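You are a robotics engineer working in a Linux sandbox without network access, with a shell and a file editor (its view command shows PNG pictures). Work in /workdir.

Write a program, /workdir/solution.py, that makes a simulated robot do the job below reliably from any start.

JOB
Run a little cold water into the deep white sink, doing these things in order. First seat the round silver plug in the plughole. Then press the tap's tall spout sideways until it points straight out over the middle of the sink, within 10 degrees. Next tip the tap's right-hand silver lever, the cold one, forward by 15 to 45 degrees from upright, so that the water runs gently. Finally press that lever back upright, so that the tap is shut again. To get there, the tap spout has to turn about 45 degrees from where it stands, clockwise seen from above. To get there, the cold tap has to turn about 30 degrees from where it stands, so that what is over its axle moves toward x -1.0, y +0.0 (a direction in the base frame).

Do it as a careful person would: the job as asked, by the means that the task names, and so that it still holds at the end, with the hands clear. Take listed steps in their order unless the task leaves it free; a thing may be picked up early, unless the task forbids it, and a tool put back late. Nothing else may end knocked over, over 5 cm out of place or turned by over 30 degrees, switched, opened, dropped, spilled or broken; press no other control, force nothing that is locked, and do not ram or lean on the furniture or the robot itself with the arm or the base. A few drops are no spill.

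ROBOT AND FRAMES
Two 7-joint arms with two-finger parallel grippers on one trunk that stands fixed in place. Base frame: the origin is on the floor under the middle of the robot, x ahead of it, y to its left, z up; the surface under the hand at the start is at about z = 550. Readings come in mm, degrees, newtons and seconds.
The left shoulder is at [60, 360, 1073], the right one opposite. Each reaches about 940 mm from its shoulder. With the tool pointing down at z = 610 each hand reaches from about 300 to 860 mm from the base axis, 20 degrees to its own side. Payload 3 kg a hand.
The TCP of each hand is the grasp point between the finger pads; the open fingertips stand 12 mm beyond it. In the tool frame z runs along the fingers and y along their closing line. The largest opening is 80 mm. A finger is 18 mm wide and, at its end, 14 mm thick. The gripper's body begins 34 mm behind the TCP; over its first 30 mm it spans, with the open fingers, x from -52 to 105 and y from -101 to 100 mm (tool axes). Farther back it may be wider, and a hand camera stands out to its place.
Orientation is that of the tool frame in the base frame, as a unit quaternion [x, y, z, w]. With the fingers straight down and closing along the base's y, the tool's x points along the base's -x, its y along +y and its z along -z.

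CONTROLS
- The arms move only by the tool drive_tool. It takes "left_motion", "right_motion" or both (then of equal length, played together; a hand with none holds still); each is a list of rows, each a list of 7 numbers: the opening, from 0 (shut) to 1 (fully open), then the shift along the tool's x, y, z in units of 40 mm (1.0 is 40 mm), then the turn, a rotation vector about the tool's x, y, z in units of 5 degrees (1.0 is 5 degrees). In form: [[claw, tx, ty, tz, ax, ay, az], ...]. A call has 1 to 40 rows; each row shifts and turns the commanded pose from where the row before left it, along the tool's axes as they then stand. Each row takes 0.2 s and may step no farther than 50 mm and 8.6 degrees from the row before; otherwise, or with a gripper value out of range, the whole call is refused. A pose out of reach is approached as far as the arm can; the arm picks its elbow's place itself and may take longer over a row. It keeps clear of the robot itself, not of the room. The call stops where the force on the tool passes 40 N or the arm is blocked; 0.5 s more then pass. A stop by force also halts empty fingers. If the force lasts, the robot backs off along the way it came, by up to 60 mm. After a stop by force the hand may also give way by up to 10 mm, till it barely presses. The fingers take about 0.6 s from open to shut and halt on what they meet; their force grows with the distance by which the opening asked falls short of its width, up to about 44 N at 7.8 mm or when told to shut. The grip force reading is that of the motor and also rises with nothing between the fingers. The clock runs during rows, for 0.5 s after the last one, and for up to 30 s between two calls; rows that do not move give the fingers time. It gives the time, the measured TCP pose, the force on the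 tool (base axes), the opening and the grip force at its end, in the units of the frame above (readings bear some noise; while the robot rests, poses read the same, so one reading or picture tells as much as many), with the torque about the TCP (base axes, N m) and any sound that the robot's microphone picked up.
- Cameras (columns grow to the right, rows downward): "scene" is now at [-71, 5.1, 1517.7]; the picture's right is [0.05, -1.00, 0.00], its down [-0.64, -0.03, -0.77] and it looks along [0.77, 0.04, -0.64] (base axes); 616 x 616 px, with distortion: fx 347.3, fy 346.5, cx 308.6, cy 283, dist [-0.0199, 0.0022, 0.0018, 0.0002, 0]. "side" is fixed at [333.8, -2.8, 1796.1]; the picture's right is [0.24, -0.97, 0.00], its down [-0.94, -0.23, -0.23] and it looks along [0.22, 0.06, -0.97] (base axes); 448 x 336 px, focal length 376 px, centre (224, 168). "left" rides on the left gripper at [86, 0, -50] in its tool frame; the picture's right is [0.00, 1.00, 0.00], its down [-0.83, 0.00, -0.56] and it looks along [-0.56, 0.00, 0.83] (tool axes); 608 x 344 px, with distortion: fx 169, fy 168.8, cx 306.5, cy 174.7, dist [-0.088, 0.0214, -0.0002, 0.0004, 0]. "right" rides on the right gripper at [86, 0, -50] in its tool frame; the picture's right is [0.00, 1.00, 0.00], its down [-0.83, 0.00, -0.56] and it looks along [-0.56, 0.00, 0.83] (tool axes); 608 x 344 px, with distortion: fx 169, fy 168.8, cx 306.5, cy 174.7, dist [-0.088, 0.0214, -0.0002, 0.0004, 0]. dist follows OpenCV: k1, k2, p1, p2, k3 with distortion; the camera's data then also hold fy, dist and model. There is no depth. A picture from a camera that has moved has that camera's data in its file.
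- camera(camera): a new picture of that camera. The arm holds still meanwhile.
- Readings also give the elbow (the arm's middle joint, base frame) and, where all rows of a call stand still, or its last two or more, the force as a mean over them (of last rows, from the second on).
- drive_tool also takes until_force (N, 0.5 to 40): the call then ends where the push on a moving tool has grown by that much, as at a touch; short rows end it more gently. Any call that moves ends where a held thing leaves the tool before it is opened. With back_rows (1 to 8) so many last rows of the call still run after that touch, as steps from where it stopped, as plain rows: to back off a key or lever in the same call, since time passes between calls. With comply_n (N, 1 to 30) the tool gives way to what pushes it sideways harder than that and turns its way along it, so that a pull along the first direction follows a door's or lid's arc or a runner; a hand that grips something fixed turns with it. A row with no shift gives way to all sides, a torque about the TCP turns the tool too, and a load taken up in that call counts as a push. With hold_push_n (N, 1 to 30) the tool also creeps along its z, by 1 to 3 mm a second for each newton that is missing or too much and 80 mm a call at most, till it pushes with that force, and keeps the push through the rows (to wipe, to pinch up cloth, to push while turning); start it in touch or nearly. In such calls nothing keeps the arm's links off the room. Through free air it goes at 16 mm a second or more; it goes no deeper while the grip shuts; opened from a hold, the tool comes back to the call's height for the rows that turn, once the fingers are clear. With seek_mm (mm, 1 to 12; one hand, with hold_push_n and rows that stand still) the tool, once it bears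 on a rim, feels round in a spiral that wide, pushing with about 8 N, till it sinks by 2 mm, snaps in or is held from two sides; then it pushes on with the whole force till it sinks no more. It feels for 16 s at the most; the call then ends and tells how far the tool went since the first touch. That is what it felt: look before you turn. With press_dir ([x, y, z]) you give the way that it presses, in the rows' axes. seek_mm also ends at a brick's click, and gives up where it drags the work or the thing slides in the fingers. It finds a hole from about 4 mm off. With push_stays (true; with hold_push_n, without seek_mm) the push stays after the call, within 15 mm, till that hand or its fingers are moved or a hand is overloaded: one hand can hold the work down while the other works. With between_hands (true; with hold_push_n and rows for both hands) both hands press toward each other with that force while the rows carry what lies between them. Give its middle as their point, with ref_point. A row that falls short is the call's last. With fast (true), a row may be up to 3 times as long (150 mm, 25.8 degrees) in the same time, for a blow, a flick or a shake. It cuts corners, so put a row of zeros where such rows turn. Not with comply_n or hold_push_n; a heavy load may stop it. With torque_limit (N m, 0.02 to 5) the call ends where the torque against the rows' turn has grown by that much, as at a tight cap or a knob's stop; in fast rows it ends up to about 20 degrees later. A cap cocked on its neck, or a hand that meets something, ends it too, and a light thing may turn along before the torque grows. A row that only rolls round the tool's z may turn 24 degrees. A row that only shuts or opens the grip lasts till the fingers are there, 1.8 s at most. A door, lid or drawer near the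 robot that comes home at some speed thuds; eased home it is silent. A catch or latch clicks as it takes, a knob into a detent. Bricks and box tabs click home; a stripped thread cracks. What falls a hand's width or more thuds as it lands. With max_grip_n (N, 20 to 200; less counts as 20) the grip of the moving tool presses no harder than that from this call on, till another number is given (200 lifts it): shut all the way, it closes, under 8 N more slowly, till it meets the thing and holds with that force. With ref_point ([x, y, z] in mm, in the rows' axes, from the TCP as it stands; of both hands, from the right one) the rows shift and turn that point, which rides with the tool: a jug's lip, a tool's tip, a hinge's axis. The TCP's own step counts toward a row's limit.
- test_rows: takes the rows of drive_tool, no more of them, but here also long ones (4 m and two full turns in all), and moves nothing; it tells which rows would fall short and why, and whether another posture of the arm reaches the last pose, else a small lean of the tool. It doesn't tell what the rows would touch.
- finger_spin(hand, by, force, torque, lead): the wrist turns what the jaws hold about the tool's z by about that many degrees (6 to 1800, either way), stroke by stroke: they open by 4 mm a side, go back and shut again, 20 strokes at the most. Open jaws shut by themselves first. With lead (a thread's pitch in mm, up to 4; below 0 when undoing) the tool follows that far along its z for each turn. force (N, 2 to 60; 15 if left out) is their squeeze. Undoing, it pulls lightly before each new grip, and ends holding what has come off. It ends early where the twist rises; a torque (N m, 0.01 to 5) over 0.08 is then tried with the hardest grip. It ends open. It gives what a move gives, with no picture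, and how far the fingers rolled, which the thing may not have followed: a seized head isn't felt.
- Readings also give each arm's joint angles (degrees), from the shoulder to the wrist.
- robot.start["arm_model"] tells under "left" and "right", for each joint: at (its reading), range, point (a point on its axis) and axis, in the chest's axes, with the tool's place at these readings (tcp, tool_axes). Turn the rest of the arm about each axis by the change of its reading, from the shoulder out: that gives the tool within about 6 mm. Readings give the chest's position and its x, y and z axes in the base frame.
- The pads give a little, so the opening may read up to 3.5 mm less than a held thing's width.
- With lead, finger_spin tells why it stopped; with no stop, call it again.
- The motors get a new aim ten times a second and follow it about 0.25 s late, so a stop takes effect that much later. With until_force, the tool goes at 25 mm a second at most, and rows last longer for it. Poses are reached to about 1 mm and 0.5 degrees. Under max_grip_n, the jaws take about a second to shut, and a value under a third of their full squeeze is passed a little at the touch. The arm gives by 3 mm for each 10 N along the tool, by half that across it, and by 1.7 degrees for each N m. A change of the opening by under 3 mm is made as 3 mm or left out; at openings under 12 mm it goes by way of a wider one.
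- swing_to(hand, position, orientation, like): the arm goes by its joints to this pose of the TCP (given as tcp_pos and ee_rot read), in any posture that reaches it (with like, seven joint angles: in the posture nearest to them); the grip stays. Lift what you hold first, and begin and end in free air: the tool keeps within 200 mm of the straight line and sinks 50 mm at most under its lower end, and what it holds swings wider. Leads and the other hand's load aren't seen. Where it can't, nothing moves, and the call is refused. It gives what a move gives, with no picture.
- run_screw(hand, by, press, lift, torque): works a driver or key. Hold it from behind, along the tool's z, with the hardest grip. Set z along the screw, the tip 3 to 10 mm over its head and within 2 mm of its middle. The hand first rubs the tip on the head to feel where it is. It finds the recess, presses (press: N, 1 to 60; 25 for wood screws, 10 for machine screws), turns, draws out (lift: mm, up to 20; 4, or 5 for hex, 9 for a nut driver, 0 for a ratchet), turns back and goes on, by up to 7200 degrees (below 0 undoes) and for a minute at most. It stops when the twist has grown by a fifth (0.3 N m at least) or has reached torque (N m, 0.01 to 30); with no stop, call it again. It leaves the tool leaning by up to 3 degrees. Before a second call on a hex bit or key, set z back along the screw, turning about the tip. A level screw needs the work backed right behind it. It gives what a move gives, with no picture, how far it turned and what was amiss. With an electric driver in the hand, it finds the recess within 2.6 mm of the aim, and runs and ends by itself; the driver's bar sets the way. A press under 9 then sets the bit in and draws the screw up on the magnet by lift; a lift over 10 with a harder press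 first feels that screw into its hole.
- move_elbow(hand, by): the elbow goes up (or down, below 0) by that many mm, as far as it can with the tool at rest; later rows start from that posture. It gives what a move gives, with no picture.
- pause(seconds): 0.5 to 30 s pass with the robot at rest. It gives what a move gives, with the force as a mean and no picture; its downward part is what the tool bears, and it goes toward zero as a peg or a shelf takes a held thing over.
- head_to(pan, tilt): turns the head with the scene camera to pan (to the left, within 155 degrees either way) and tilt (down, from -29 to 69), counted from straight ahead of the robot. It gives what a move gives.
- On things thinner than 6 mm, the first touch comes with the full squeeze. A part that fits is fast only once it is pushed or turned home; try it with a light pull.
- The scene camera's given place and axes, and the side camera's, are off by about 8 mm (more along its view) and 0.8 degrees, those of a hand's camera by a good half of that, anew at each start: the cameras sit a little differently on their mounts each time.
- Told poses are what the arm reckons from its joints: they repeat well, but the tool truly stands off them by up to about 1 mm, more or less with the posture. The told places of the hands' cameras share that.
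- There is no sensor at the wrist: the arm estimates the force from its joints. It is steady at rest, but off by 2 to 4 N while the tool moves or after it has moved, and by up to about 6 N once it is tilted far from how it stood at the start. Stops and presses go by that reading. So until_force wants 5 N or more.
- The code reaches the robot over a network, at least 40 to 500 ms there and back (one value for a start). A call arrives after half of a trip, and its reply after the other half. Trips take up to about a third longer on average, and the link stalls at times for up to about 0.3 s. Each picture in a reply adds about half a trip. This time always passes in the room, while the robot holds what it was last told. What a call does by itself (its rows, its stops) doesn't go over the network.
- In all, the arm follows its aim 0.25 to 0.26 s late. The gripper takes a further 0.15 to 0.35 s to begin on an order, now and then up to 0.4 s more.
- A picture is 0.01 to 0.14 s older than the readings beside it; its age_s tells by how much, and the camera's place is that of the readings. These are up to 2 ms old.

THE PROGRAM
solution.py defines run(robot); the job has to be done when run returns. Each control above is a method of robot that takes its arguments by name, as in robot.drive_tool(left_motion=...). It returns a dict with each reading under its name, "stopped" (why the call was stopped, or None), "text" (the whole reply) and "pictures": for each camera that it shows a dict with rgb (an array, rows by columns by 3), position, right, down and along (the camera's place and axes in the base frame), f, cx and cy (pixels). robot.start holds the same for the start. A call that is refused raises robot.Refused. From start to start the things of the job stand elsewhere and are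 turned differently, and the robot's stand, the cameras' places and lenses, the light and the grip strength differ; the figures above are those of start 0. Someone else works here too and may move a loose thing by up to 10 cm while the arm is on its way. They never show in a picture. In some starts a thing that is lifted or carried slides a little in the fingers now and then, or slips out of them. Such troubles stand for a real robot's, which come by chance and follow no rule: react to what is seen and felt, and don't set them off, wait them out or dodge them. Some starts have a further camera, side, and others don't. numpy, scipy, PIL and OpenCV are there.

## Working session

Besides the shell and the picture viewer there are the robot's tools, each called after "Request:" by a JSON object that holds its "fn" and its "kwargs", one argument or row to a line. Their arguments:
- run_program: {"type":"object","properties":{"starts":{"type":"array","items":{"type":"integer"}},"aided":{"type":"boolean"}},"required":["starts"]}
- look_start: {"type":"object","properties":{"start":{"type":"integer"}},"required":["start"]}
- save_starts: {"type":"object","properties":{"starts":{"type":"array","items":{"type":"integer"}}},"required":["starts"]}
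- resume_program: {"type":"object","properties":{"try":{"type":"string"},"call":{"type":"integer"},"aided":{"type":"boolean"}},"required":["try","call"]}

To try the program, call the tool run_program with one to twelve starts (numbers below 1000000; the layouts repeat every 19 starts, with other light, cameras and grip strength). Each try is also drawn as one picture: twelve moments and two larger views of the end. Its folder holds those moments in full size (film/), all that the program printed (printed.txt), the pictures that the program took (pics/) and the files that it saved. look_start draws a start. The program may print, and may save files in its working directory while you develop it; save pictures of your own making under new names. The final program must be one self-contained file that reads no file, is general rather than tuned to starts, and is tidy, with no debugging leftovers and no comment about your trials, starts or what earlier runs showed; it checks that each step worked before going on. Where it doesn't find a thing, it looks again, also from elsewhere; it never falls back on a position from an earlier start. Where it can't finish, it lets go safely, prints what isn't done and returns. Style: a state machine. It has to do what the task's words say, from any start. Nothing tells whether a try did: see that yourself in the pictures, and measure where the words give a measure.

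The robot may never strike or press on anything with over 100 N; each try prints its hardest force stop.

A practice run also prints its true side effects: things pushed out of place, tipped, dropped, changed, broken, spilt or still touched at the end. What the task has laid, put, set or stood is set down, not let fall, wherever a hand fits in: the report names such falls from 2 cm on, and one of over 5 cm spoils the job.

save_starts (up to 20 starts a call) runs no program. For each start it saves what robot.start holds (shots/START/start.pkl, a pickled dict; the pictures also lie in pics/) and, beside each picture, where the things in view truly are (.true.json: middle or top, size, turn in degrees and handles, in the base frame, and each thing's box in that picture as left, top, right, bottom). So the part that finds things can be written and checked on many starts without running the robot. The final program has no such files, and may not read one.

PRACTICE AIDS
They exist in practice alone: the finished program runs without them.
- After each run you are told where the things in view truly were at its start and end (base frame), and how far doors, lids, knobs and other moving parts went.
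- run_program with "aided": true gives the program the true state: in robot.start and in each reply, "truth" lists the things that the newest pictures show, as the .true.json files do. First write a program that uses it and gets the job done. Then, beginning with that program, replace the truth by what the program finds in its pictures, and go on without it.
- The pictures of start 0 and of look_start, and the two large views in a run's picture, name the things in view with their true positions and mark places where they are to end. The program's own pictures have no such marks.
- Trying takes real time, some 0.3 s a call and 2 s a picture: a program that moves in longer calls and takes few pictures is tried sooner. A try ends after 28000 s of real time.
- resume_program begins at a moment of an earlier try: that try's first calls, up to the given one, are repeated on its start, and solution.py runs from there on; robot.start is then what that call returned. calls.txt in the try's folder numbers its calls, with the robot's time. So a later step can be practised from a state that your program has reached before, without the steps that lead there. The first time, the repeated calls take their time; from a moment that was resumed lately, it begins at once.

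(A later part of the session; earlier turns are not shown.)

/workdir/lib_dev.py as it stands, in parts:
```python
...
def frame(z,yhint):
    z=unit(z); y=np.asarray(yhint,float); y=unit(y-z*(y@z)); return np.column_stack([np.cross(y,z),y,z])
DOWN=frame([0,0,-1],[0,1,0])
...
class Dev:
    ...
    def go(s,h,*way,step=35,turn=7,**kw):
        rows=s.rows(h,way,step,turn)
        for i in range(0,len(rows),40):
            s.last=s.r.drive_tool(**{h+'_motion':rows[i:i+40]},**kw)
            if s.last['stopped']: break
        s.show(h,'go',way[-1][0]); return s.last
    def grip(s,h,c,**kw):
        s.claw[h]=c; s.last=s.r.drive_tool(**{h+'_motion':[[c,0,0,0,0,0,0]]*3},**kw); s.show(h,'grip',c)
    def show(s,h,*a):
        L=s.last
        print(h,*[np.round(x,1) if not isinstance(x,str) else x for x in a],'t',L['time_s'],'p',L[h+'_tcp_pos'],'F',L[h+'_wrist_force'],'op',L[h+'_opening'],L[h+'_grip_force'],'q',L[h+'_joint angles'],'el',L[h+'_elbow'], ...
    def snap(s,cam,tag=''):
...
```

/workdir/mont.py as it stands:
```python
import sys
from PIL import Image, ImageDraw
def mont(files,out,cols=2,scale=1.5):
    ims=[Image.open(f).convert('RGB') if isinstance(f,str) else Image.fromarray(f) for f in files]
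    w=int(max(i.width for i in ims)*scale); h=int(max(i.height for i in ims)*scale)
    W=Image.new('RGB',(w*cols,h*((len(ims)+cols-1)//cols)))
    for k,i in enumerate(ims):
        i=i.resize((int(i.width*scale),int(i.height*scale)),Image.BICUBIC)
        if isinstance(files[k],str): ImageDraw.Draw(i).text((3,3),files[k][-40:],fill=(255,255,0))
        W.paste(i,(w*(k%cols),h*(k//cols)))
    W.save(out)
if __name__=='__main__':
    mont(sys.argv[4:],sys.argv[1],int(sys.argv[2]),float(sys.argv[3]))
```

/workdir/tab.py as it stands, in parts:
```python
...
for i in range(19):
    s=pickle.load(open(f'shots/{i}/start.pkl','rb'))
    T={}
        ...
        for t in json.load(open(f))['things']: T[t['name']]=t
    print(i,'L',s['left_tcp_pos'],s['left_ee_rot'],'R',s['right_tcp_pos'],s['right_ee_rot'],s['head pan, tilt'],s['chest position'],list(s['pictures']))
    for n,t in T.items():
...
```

View /workdir/my/a.png

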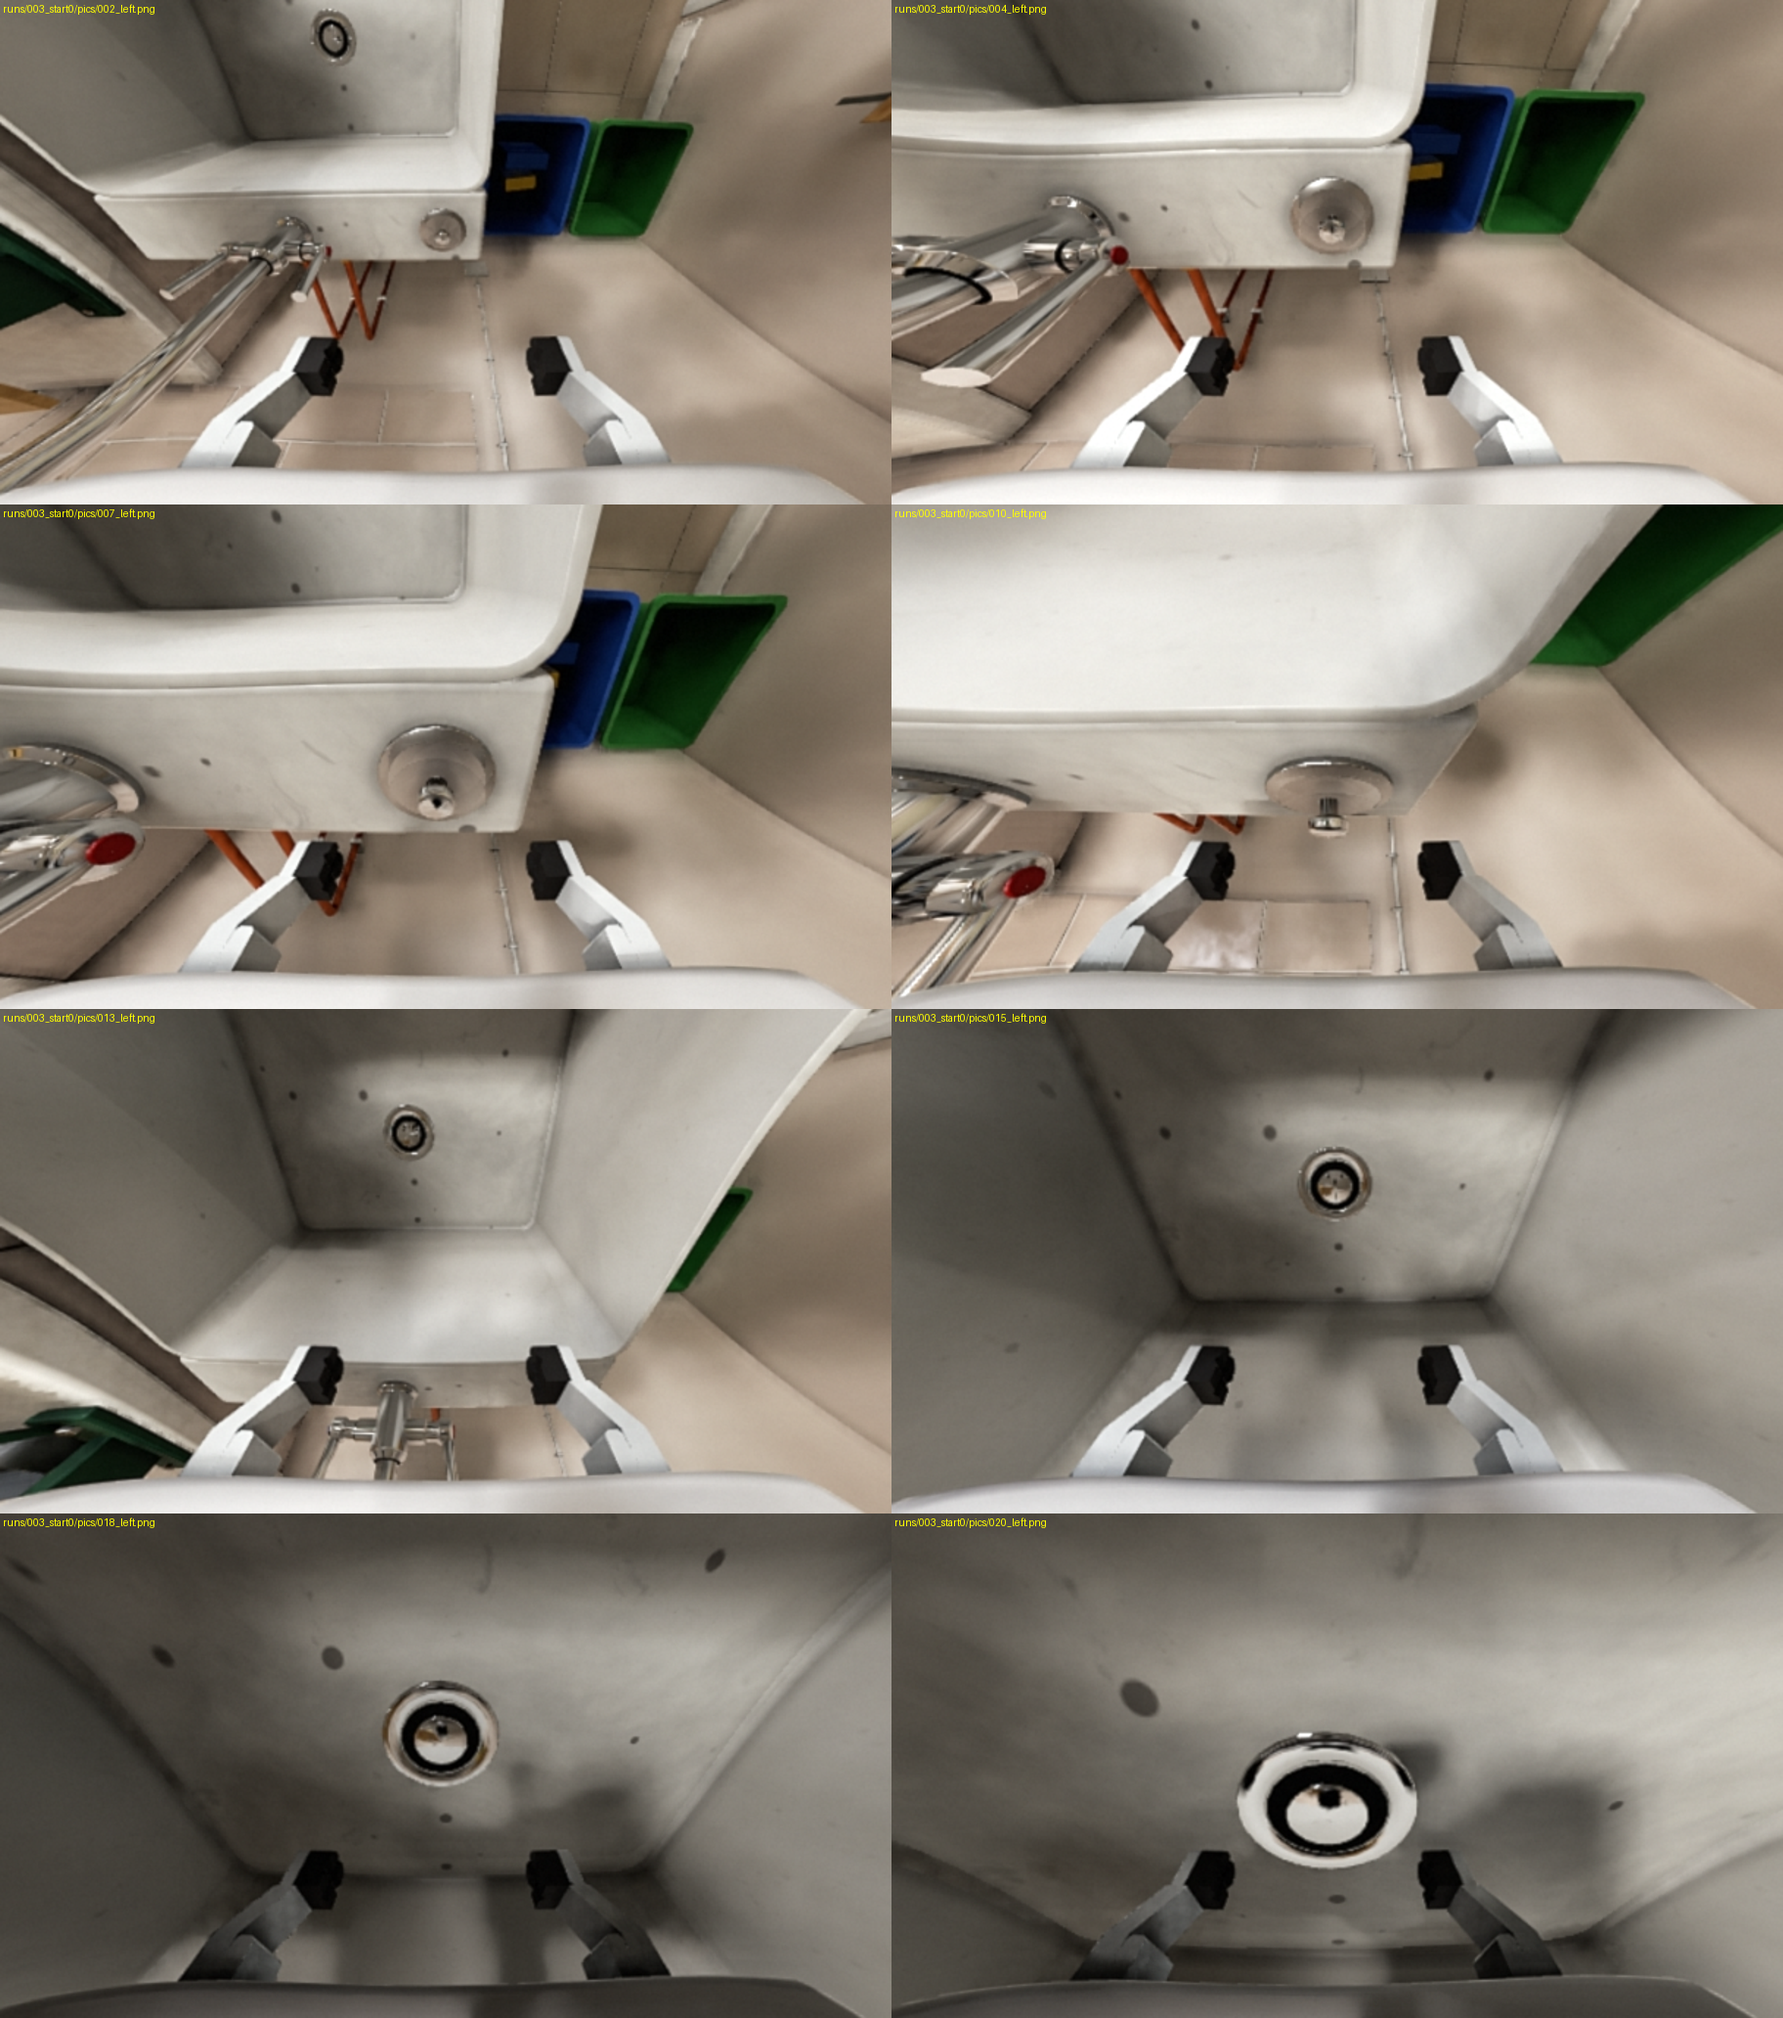

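View /workdir/my/b.png

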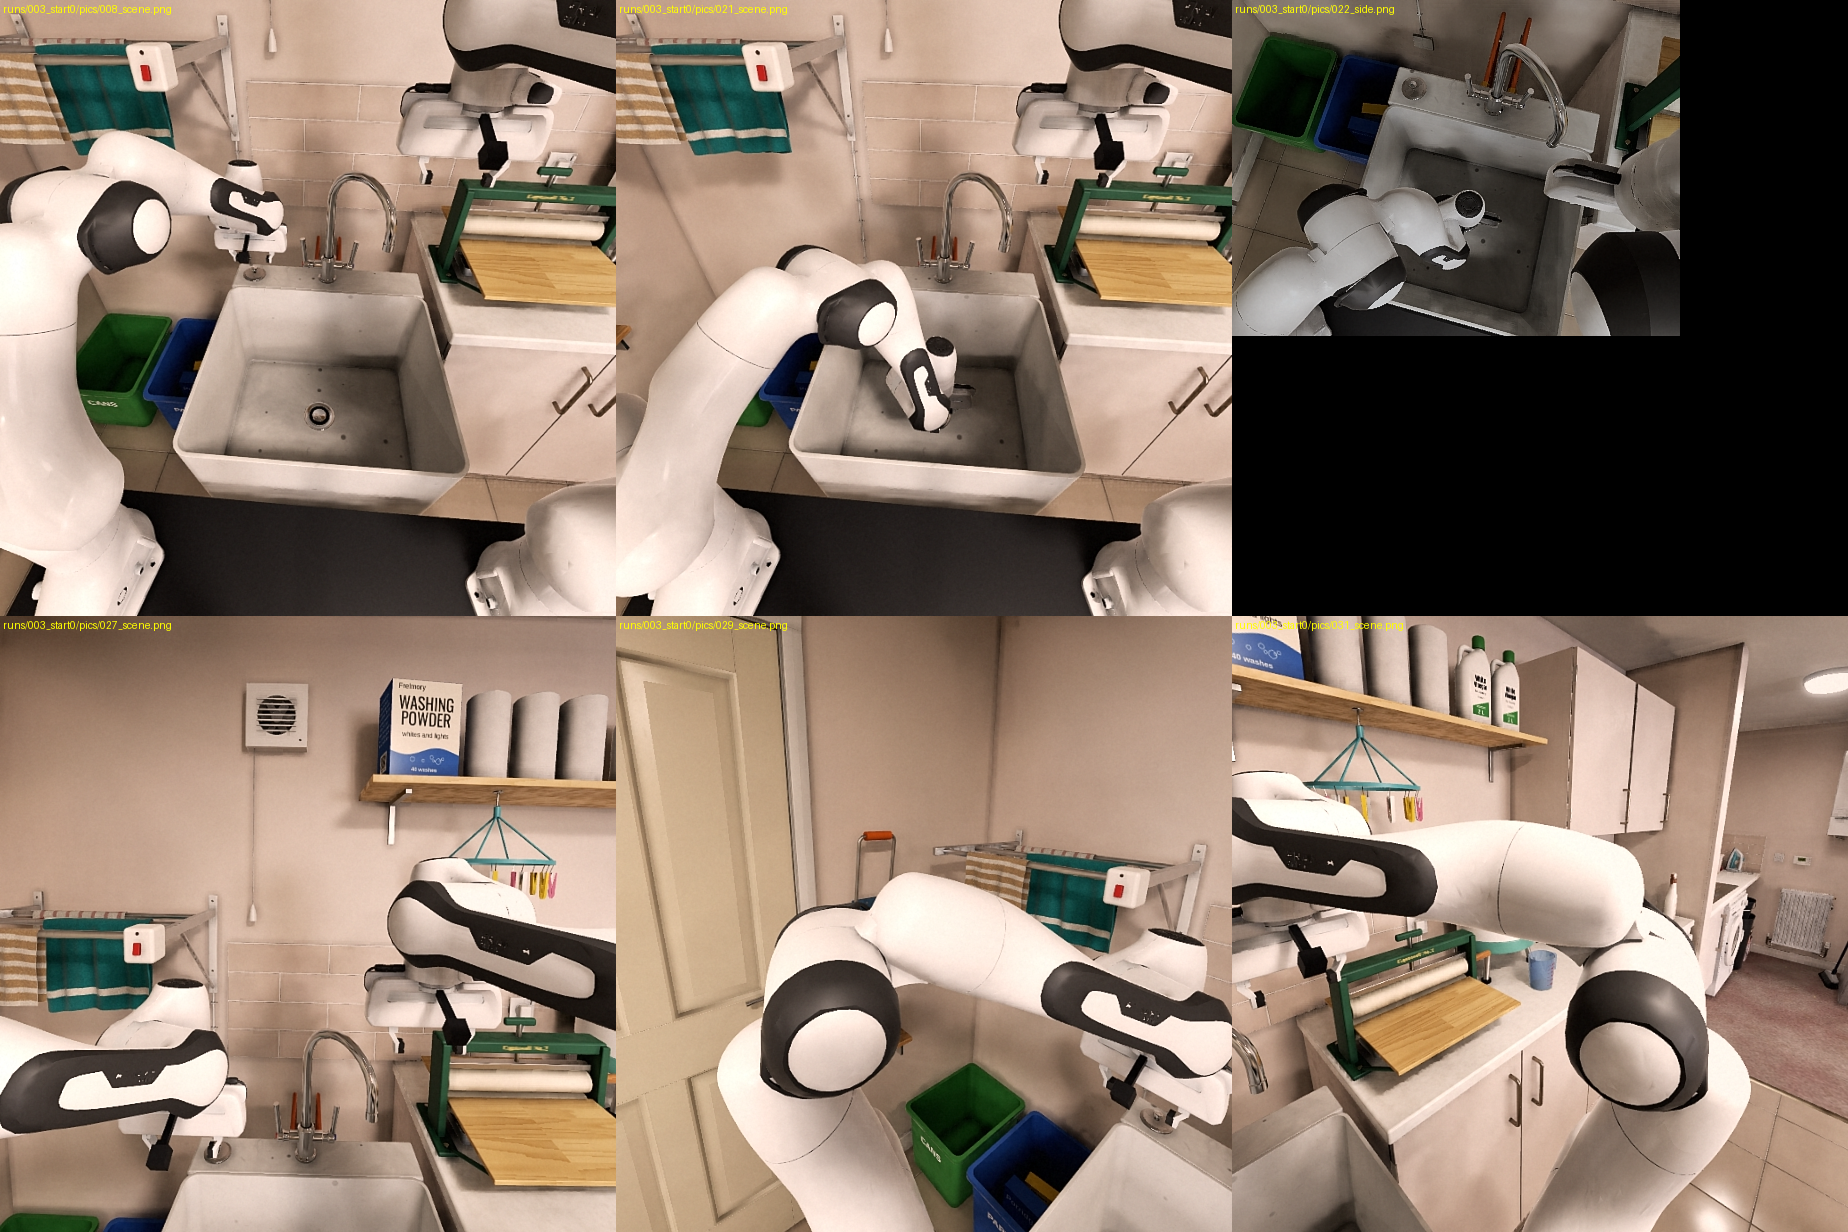

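```bash
cd /workdir; cat > vis_dev.py <<'E'
import numpy as np, cv2, pickle, glob, json
from PIL import Image
def project(pic,X):
    X=np.asarray(X,float); d=X-np.asarray(pic['position'])
    z=d@np.asarray(pic['along']); z=np.where(z>1,z,np.nan)
    x=d@np.asarray(pic['right'])/z; y=d@np.asarray(pic['down'])/z
    k=pic.get('dist'); 
    if k is not None:
        k1,k2,p1,p2,k3=k; r2=x*x+y*y; g=1+r2*(k1+r2*(k2+r2*k3))
        x,y=x*g+2*p1*x*y+p2*(r2+2*x*x),y*g+p1*(r2+2*y*y)+2*p2*x*y
    return np.stack([pic['f']*x+pic['cx'],pic.get('fy',pic['f'])*y+pic['cy']],-1)
def ortho(pic,o,u,v,nu,nv):
    a,b=np.meshgrid(np.arange(nu),np.arange(nv))
    X=np.asarray(o,float)+a[...,None]*np.asarray(u,float)+b[...,None]*np.asarray(v,float)
    uv=np.nan_to_num(project(pic,X),nan=-10).astype(np.float32)
    return cv2.remap(np.ascontiguousarray(pic['rgb']),uv[...,0],uv[...,1],cv2.INTER_CUBIC)
def grid(pic,o,u,v,ra,rb,s,tick):
    """plane o + a*u + b*v, a in ra, b in rb, s px per mm"""
    u=np.array(u,float);v=np.array(v,float)
    im=ortho(pic,np.array(o)+ra[0]*u+rb[0]*v,u/s,v/s,int((ra[1]-ra[0])*s),int((rb[1]-rb[0])*s)).copy()
    ov=im.copy()
    for a in range(-2000,2000,tick):
        x=int((a-ra[0])*s); y=int((a-rb[0])*s)
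        if 0<=x<im.shape[1]: cv2.line(ov,(x,0),(x,5000),(0,255,255),1); cv2.putText(im,str(a),(x+2,12),0,0.4,(255,255,0),1)
        if 0<=y<im.shape[0]: cv2.line(ov,(0,y),(5000,y),(0,255,255),1); cv2.putText(im,str(a),(2,y-2),0,0.4,(255,255,0),1)
    return cv2.addWeighted(im,0.75,ov,0.25,0)
def shot(i,c): return pickle.load(open(f'shots/{i}/start.pkl','rb'))['pictures'][c]
def hole(i):
    for t in json.load(open(f'shots/{i}/pics/000_scene.true.json'))['things']:
        if 'hole' in t['name']: return np.array(t['top'])
def snap(run,n):
    s=pickle.load(open(glob.glob(f'runs/{run:03d}_*/snap_{n:02d}_*')[0],'rb')); return list(s['pictures'].values())[0]
def loadpic(png):
    p=json.load(open(png[:-4]+'.json')); p['rgb']=np.array(Image.open(png).convert('RGB')); 
    for k in('position','right','down','along'): p[k]=np.array(p[k])
    return p
E
python3 - <<'E'
from vis_dev import *
from mont import mont
H=hole(0); o=[H[0],H[1],860]
a=grid(shot(0,'scene'),o,[0,-1,0],[-1,0,0],(-350,350),(-380,300),1.3,50)
b=grid(snap(3,1),o,[0,-1,0],[-1,0,0],(-350,350),(-380,300),1.3,50)
c=grid(snap(3,2),o,[0,-1,0],[-1,0,0],(-300,50),(-350,-150),2.6,20)
u=np.array([-1,-1,0])/2**.5
d=grid(snap(3,12),[737,0,0],u,[0,0,-1],(-80,250),(-1270,-850),2.1,20)
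mont([a,b,c,d],'my/a.png',2,1)
E
```

```text
(no output)
```

View /workdir/my/a.png

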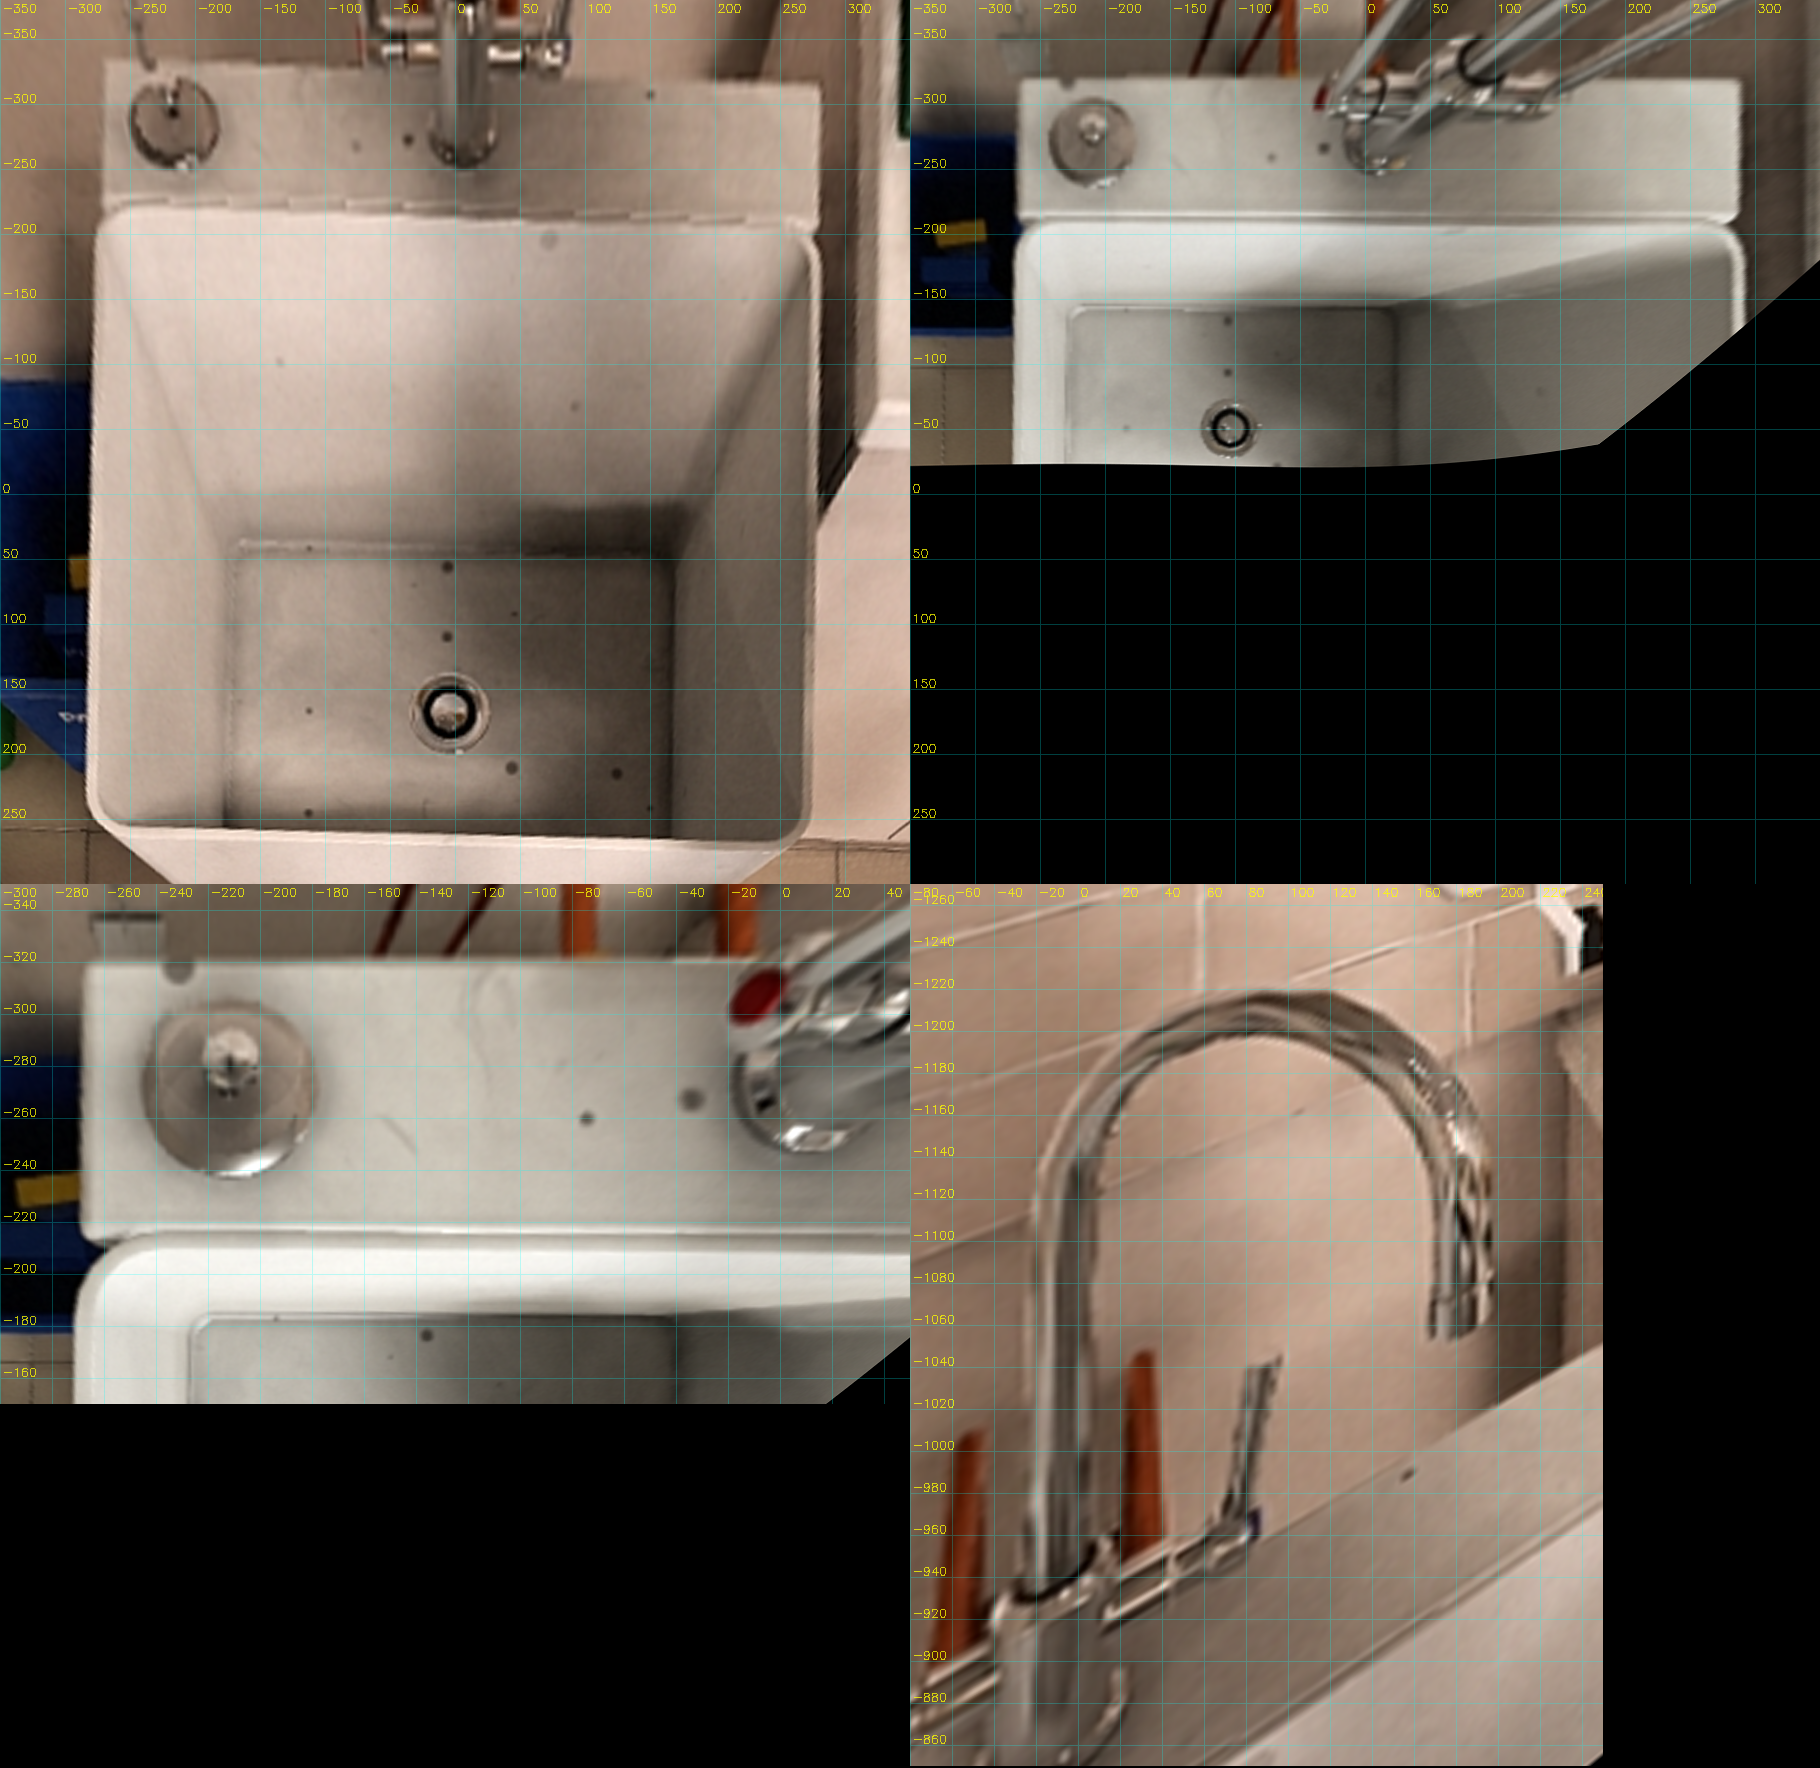

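```bash
cd /workdir; cat lib_dev.py > solution.py; cat >> solution.py <<'E'
def tr(d,cam='scene'):
    rep=d.r.camera(camera=cam); d.n+=1
    pickle.dump({**d.last,**rep},open(f'snap_{d.n:02d}_{cam}_t.pkl','wb'))
    print('   truth',[(t['name'],t.get('now',t.get('centre')),t.get('tilt')) for t in rep['truth'] if t['name'] in('plug','tap spout','cold tap')])
def run(robot):
    d=Dev(robot)
    T={t['name']:t for t in robot.start['truth']}
    P=np.array(T['plug']['centre']); H=np.array(T['deep sink plug hole']['top']); A=np.array([*T['tap spout']['pivot'][:2],0])
    d.go('right',(np.array([400,-330,1250]),DOWN))
    d.claw['left']=0.6
    d.go('left',(P+[-120,-20,220],DOWN),(P+[0,0,60],DOWN)); tr(d,'left')
    d.go('left',(P+[0,0,10],DOWN),step=10); tr(d,'left')
    d.grip('left',0); tr(d,'left')
    d.go('left',(P+[0,0,70],DOWN),step=15); tr(d,'left')
    d.go('left',(H+[40,60,400],DOWN),(H+[0,0,200],DOWN)); tr(d,'left')
    d.go('left',(H+[0,0,100],DOWN)); tr(d,'left')
    d.go('left',(H+[0,0,45],DOWN)); tr(d,'left')
    d.go('left',(H+[0,0,5],DOWN),step=1.5,until_force=7); print(d.last['text']); tr(d,'left')
    for f in(10,20,28):
        d.last=robot.drive_tool(left_motion=[[0,0,0,0,0,0,0]]*6,hold_push_n=f); d.show('left','push',f); print(d.last['text'].split('\n')[-2:])
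    tr(d,'left')
    d.grip('left',0.6); tr(d,'left')
    d.go('left',(H+[0,0,80],DOWN)); tr(d,'left')
    d.go('left',(H+[0,0,400],DOWN),(np.array([400,300,1100]),DOWN))
    d.claw['right']=0
    def sp(a,r=190,off=0,z=1090):
        rad=np.array([-np.cos(np.radians(a)),-np.sin(np.radians(a)),0]); tan=np.array([-np.sin(np.radians(a)),np.cos(np.radians(a)),0])
        return A+rad*r+tan*off+[0,0,z], frame(-rad+[0,0,-0.15],tan)
    d.go('right',sp(45,300,-50,1150)); tr(d,'right'); tr(d)
    d.go('right',sp(45,192,-50)); tr(d,'right')
    d.go('right',sp(45,192,-28),step=4); tr(d,'right')
    d.go('right',*[sp(a,192,-28) for a in np.arange(42,20,-3)]); tr(d,'right'); tr(d)
    d.go('right',*[sp(a,192,-28) for a in np.arange(18,-1,-3)]); tr(d,'right')
    d.go('right',sp(0,192,-60),sp(0,240,-140,1120)); tr(d,'right'); tr(d)
    Rl=frame([0.25,0.45,-0.86],[-1,0,0]); L=A+[0,-72,972]
    d.go('right',(L+[-40,-110,110],Rl)); tr(d,'right'); tr(d)
    d.go('right',(L+[40,0,0]-50*Rl[:,2],Rl),(L+[40,0,0],Rl),step=20); tr(d,'right')
    for x in(22,10,0,-12):
        d.go('right',(L+[x,0,0],Rl),step=4); tr(d,'right')
    print(d.last['text'])
    d.go('right',(L+[0,0,0],Rl),(L-60*Rl[:,2],Rl),step=20); tr(d,'right'); tr(d); tr(d,'side')
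    d.go('right',(L+[-70,0,-8]-60*Rl[:,2],Rl),(L+[-70,0,-8],Rl),step=20); tr(d,'right')
    d.go('right',(L+[-35,0,0],Rl),step=4); tr(d,'right')
    d.go('right',(L+[-10,0,0],Rl),step=0.8,until_force=10); print(d.last['text']); tr(d,'right')
    d.go('right',(L+[-40,0,0],Rl),(L+[-40,0,0]-100*Rl[:,2],Rl),step=20); tr(d,'right'); tr(d)
E
```

```text
(no output)
```

Request:
{"fn": "run_program", "kwargs": {
  "starts": [0],
  "aided": true
}}

```text
start 0: the program ran to its end; ended at 108 s after 67 calls; force stops 0; side effects: none; picture: runs/004_start0/film.png
truly, at the start (base frame, mm): plug middle [734.0, 220.0, 873.0], turned -90.0 degrees; deep sink plug hole top [465.0, 0.0, 550.0], turned -90.0 degrees; tap spout middle [682.0, -55.0, 1130.0], turned to 45.0 degrees (shut 0.0, open 60.0); cold tap middle [737.0, -64.0, 931.0], turned to -0.0 degrees (shut 0.0, open 85.0); hot tap middle [737.0, 63.0, 931.0], turned to 0.0 degrees (shut 0.0, open 85.0); hand towel middle [830.0, 561.0, 1312.0], its own corners [[821.0, 696.0, 1179.0], [815.0, 418.0, 1195.0], [848.0, 433.0, 1184.0], [835.0, 701.0, 1201.0]], 7% lying open
truly, at the end (base frame, mm): plug middle [465.0, -2.0, 564.0], turned -90.0 degrees; deep sink plug hole top [465.0, 0.0, 550.0], turned -90.0 degrees; tap spout middle [669.0, -38.0, 1130.0], turned to 29.3 degrees (shut 0.0, open 60.0); cold tap middle [737.0, -64.0, 931.0], turned to -0.0 degrees (shut 0.0, open 85.0); hot tap middle [737.0, 63.0, 931.0], turned to 0.0 degrees (shut 0.0, open 85.0); heated airer switch middle [577.0, 330.0, 1416.0], turned to -10.0 degrees (shut -10.0, open 10.0); mangle top roller middle [770.0, -530.0, 1052.0], turned to 0.0 degrees (shut 0.0, open 360.0); mangle crank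 middle [770.0, -543.0, 995.0], turned to -0.0 degrees (shut 0.0, open 360.0); mangle drip tray middle [770.0, -530.0, 925.0], turned -90.0 degrees
truly, parts that move: tap spout turns from 0 (shut) to 60 (open) degrees: 45 at the start, 29.3 to 50.7 on the way, 29.3 at the end; cold tap turns from 0 (shut) to 85 (open) degrees: -0 at the start, -0 to -0 on the way, -0 at the end; hot tap turns from 0 (shut) to 85 (open) degrees: 0 at the start, 0 to 0 on the way, 0 at the end; mangle pressure screw turns from 0 (shut) to 270 (open) degrees: 0 at the start, 0 to 0 on the way, 0 at the end; mangle roller yoke slides from 0 (shut) to 4 (open) mm: 0 at the start, 0 to 0 on the way, 0 at the end; mangle top roller turns from 0 (shut) to 360 (open) degrees: 0 at the start, 0 to 0 on the way, 0 at the end; mangle crank turns from 0 (shut) to 360 (open) degrees: -0 at the start, -0 to -0 on the way, -0 at the end; heated airer switch turns from -10 (shut) to 10 (open) degrees: -10 at the start, -10 to -10 on the way, -10 at the end
 p [667.1, -71.5, 963.4] F [2.3, -0.1, -2.3] op 0.0 34.3 q [149.7, -35.1, -124.2, 116.5, -19.2, 20.2, -55.5] el [284.1, -412.0, 1305.1] stop None pics []
   truth [('plug', [465.0, -2.0, 564.0], 0), ('tap spout', 30.5, None), ('cold tap', -0.0, None)]
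right go [702. -72. 972.] t 96.5 p [684.5, -79.4, 970.2] F [0.7, -0.2, -0.8] op 0.0 34.1 q [148.9, -37.0, -123.6, 113.2, -19.7, 22.8, -56.7] el [290.0, -418.1, 1298.0] stop stopped in row 9 (right hand): the arm was blocked (forearm on something outside); the commanded pose is now the measured one pics []
   truth [('plug', [465.0, -2.0, 564.0], 0), ('tap spout', 30.4, None), ('cold tap', -0.0, None)]
right go [727. -72. 972.] t 102.9 p [687.3, -84.9, 971.2] F [2.4, -0.2, -2.9] op 0.0 34.1 q [148.0, -37.4, -123.1, 112.9, -20.1, 23.5, -57.2] el [289.9, -422.2, 1297.0] stop stopped in row 20 (right hand): the arm was blocked (forearm on something outside); the commanded pose is now the measured one pics []
time_s: 102.9
left_tcp_pos: [399.8, 298.5, 1099.7]
left_ee_rot: [0.0, 1.0, 0.002, -0.001]
left_wrist_force: [-1.0, -0.3, 0.1]
left_ft_torque: [0.02, -0.42, -0.04]
left_opening: 47.7
left_grip_force: 0.0
left_joint angles: [14.7, -38.0, -3.8, 149.7, -2.7, 68.4, 12.8]
left_elbow: [-63.8, 397.8, 1373.1]
right_tcp_pos: [687.3, -84.9, 971.2]
right_ee_rot: [-0.663, 0.7, 0.083, 0.253]
right_wrist_force: [2.4, -0.2, -2.9]
right_ft_torque: [0.1, 0.17, -0.02]
right_opening: 0.0
right_grip_force: 34.1
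right_joint angles: [148.0, -37.4, -123.1, 112.9, -20.1, 23.5, -57.2]
right_elbow: [289.9, -422.2, 1297.0]
right joints allow a turn about the tool's z of: [190.0, -180.0]
the right forearm leant on something, up to 47 N
chest position: [0.1, -0.1, 1073.1]
chest axes: [[1.0, 0.0, 0.0], [0.0, 1.0, -0.0001], [0.0, 0.0001, 1.0]]
head pan, tilt: [3.1, 39.9]
hardest press of base, trunk or arm so far: 272 N
stops so far: 8
stopped in row 20 (right hand): the arm was blocked (forearm on something outside); the commanded pose is now the measured one
   truth [('plug', [465.0, -2.0, 564.0], 0), ('tap spout', 30.6, None), ('cold tap', -0.0, None)]
right go [ 672.1 -116.9 1057.8] t 106.0 p [672.0, -117.3, 1058.0] F [-0.5, 1.7, -0.8] op 0.0 33.6 q [132.1, -29.4, -107.9, 115.5, -12.4, 31.8, -61.3] el [236.9, -439.0, 1336.0] stop None pics []
   truth [('plug', [465.0, -2.0, 564.0], 0), ('tap spout', 29.3, None), ('cold tap', -0.0, None)]
   truth [('plug', [465.0, -2.0, 564.0], 0), ('tap spout', 29.3, None), ('cold tap', -0.0, None)]
```

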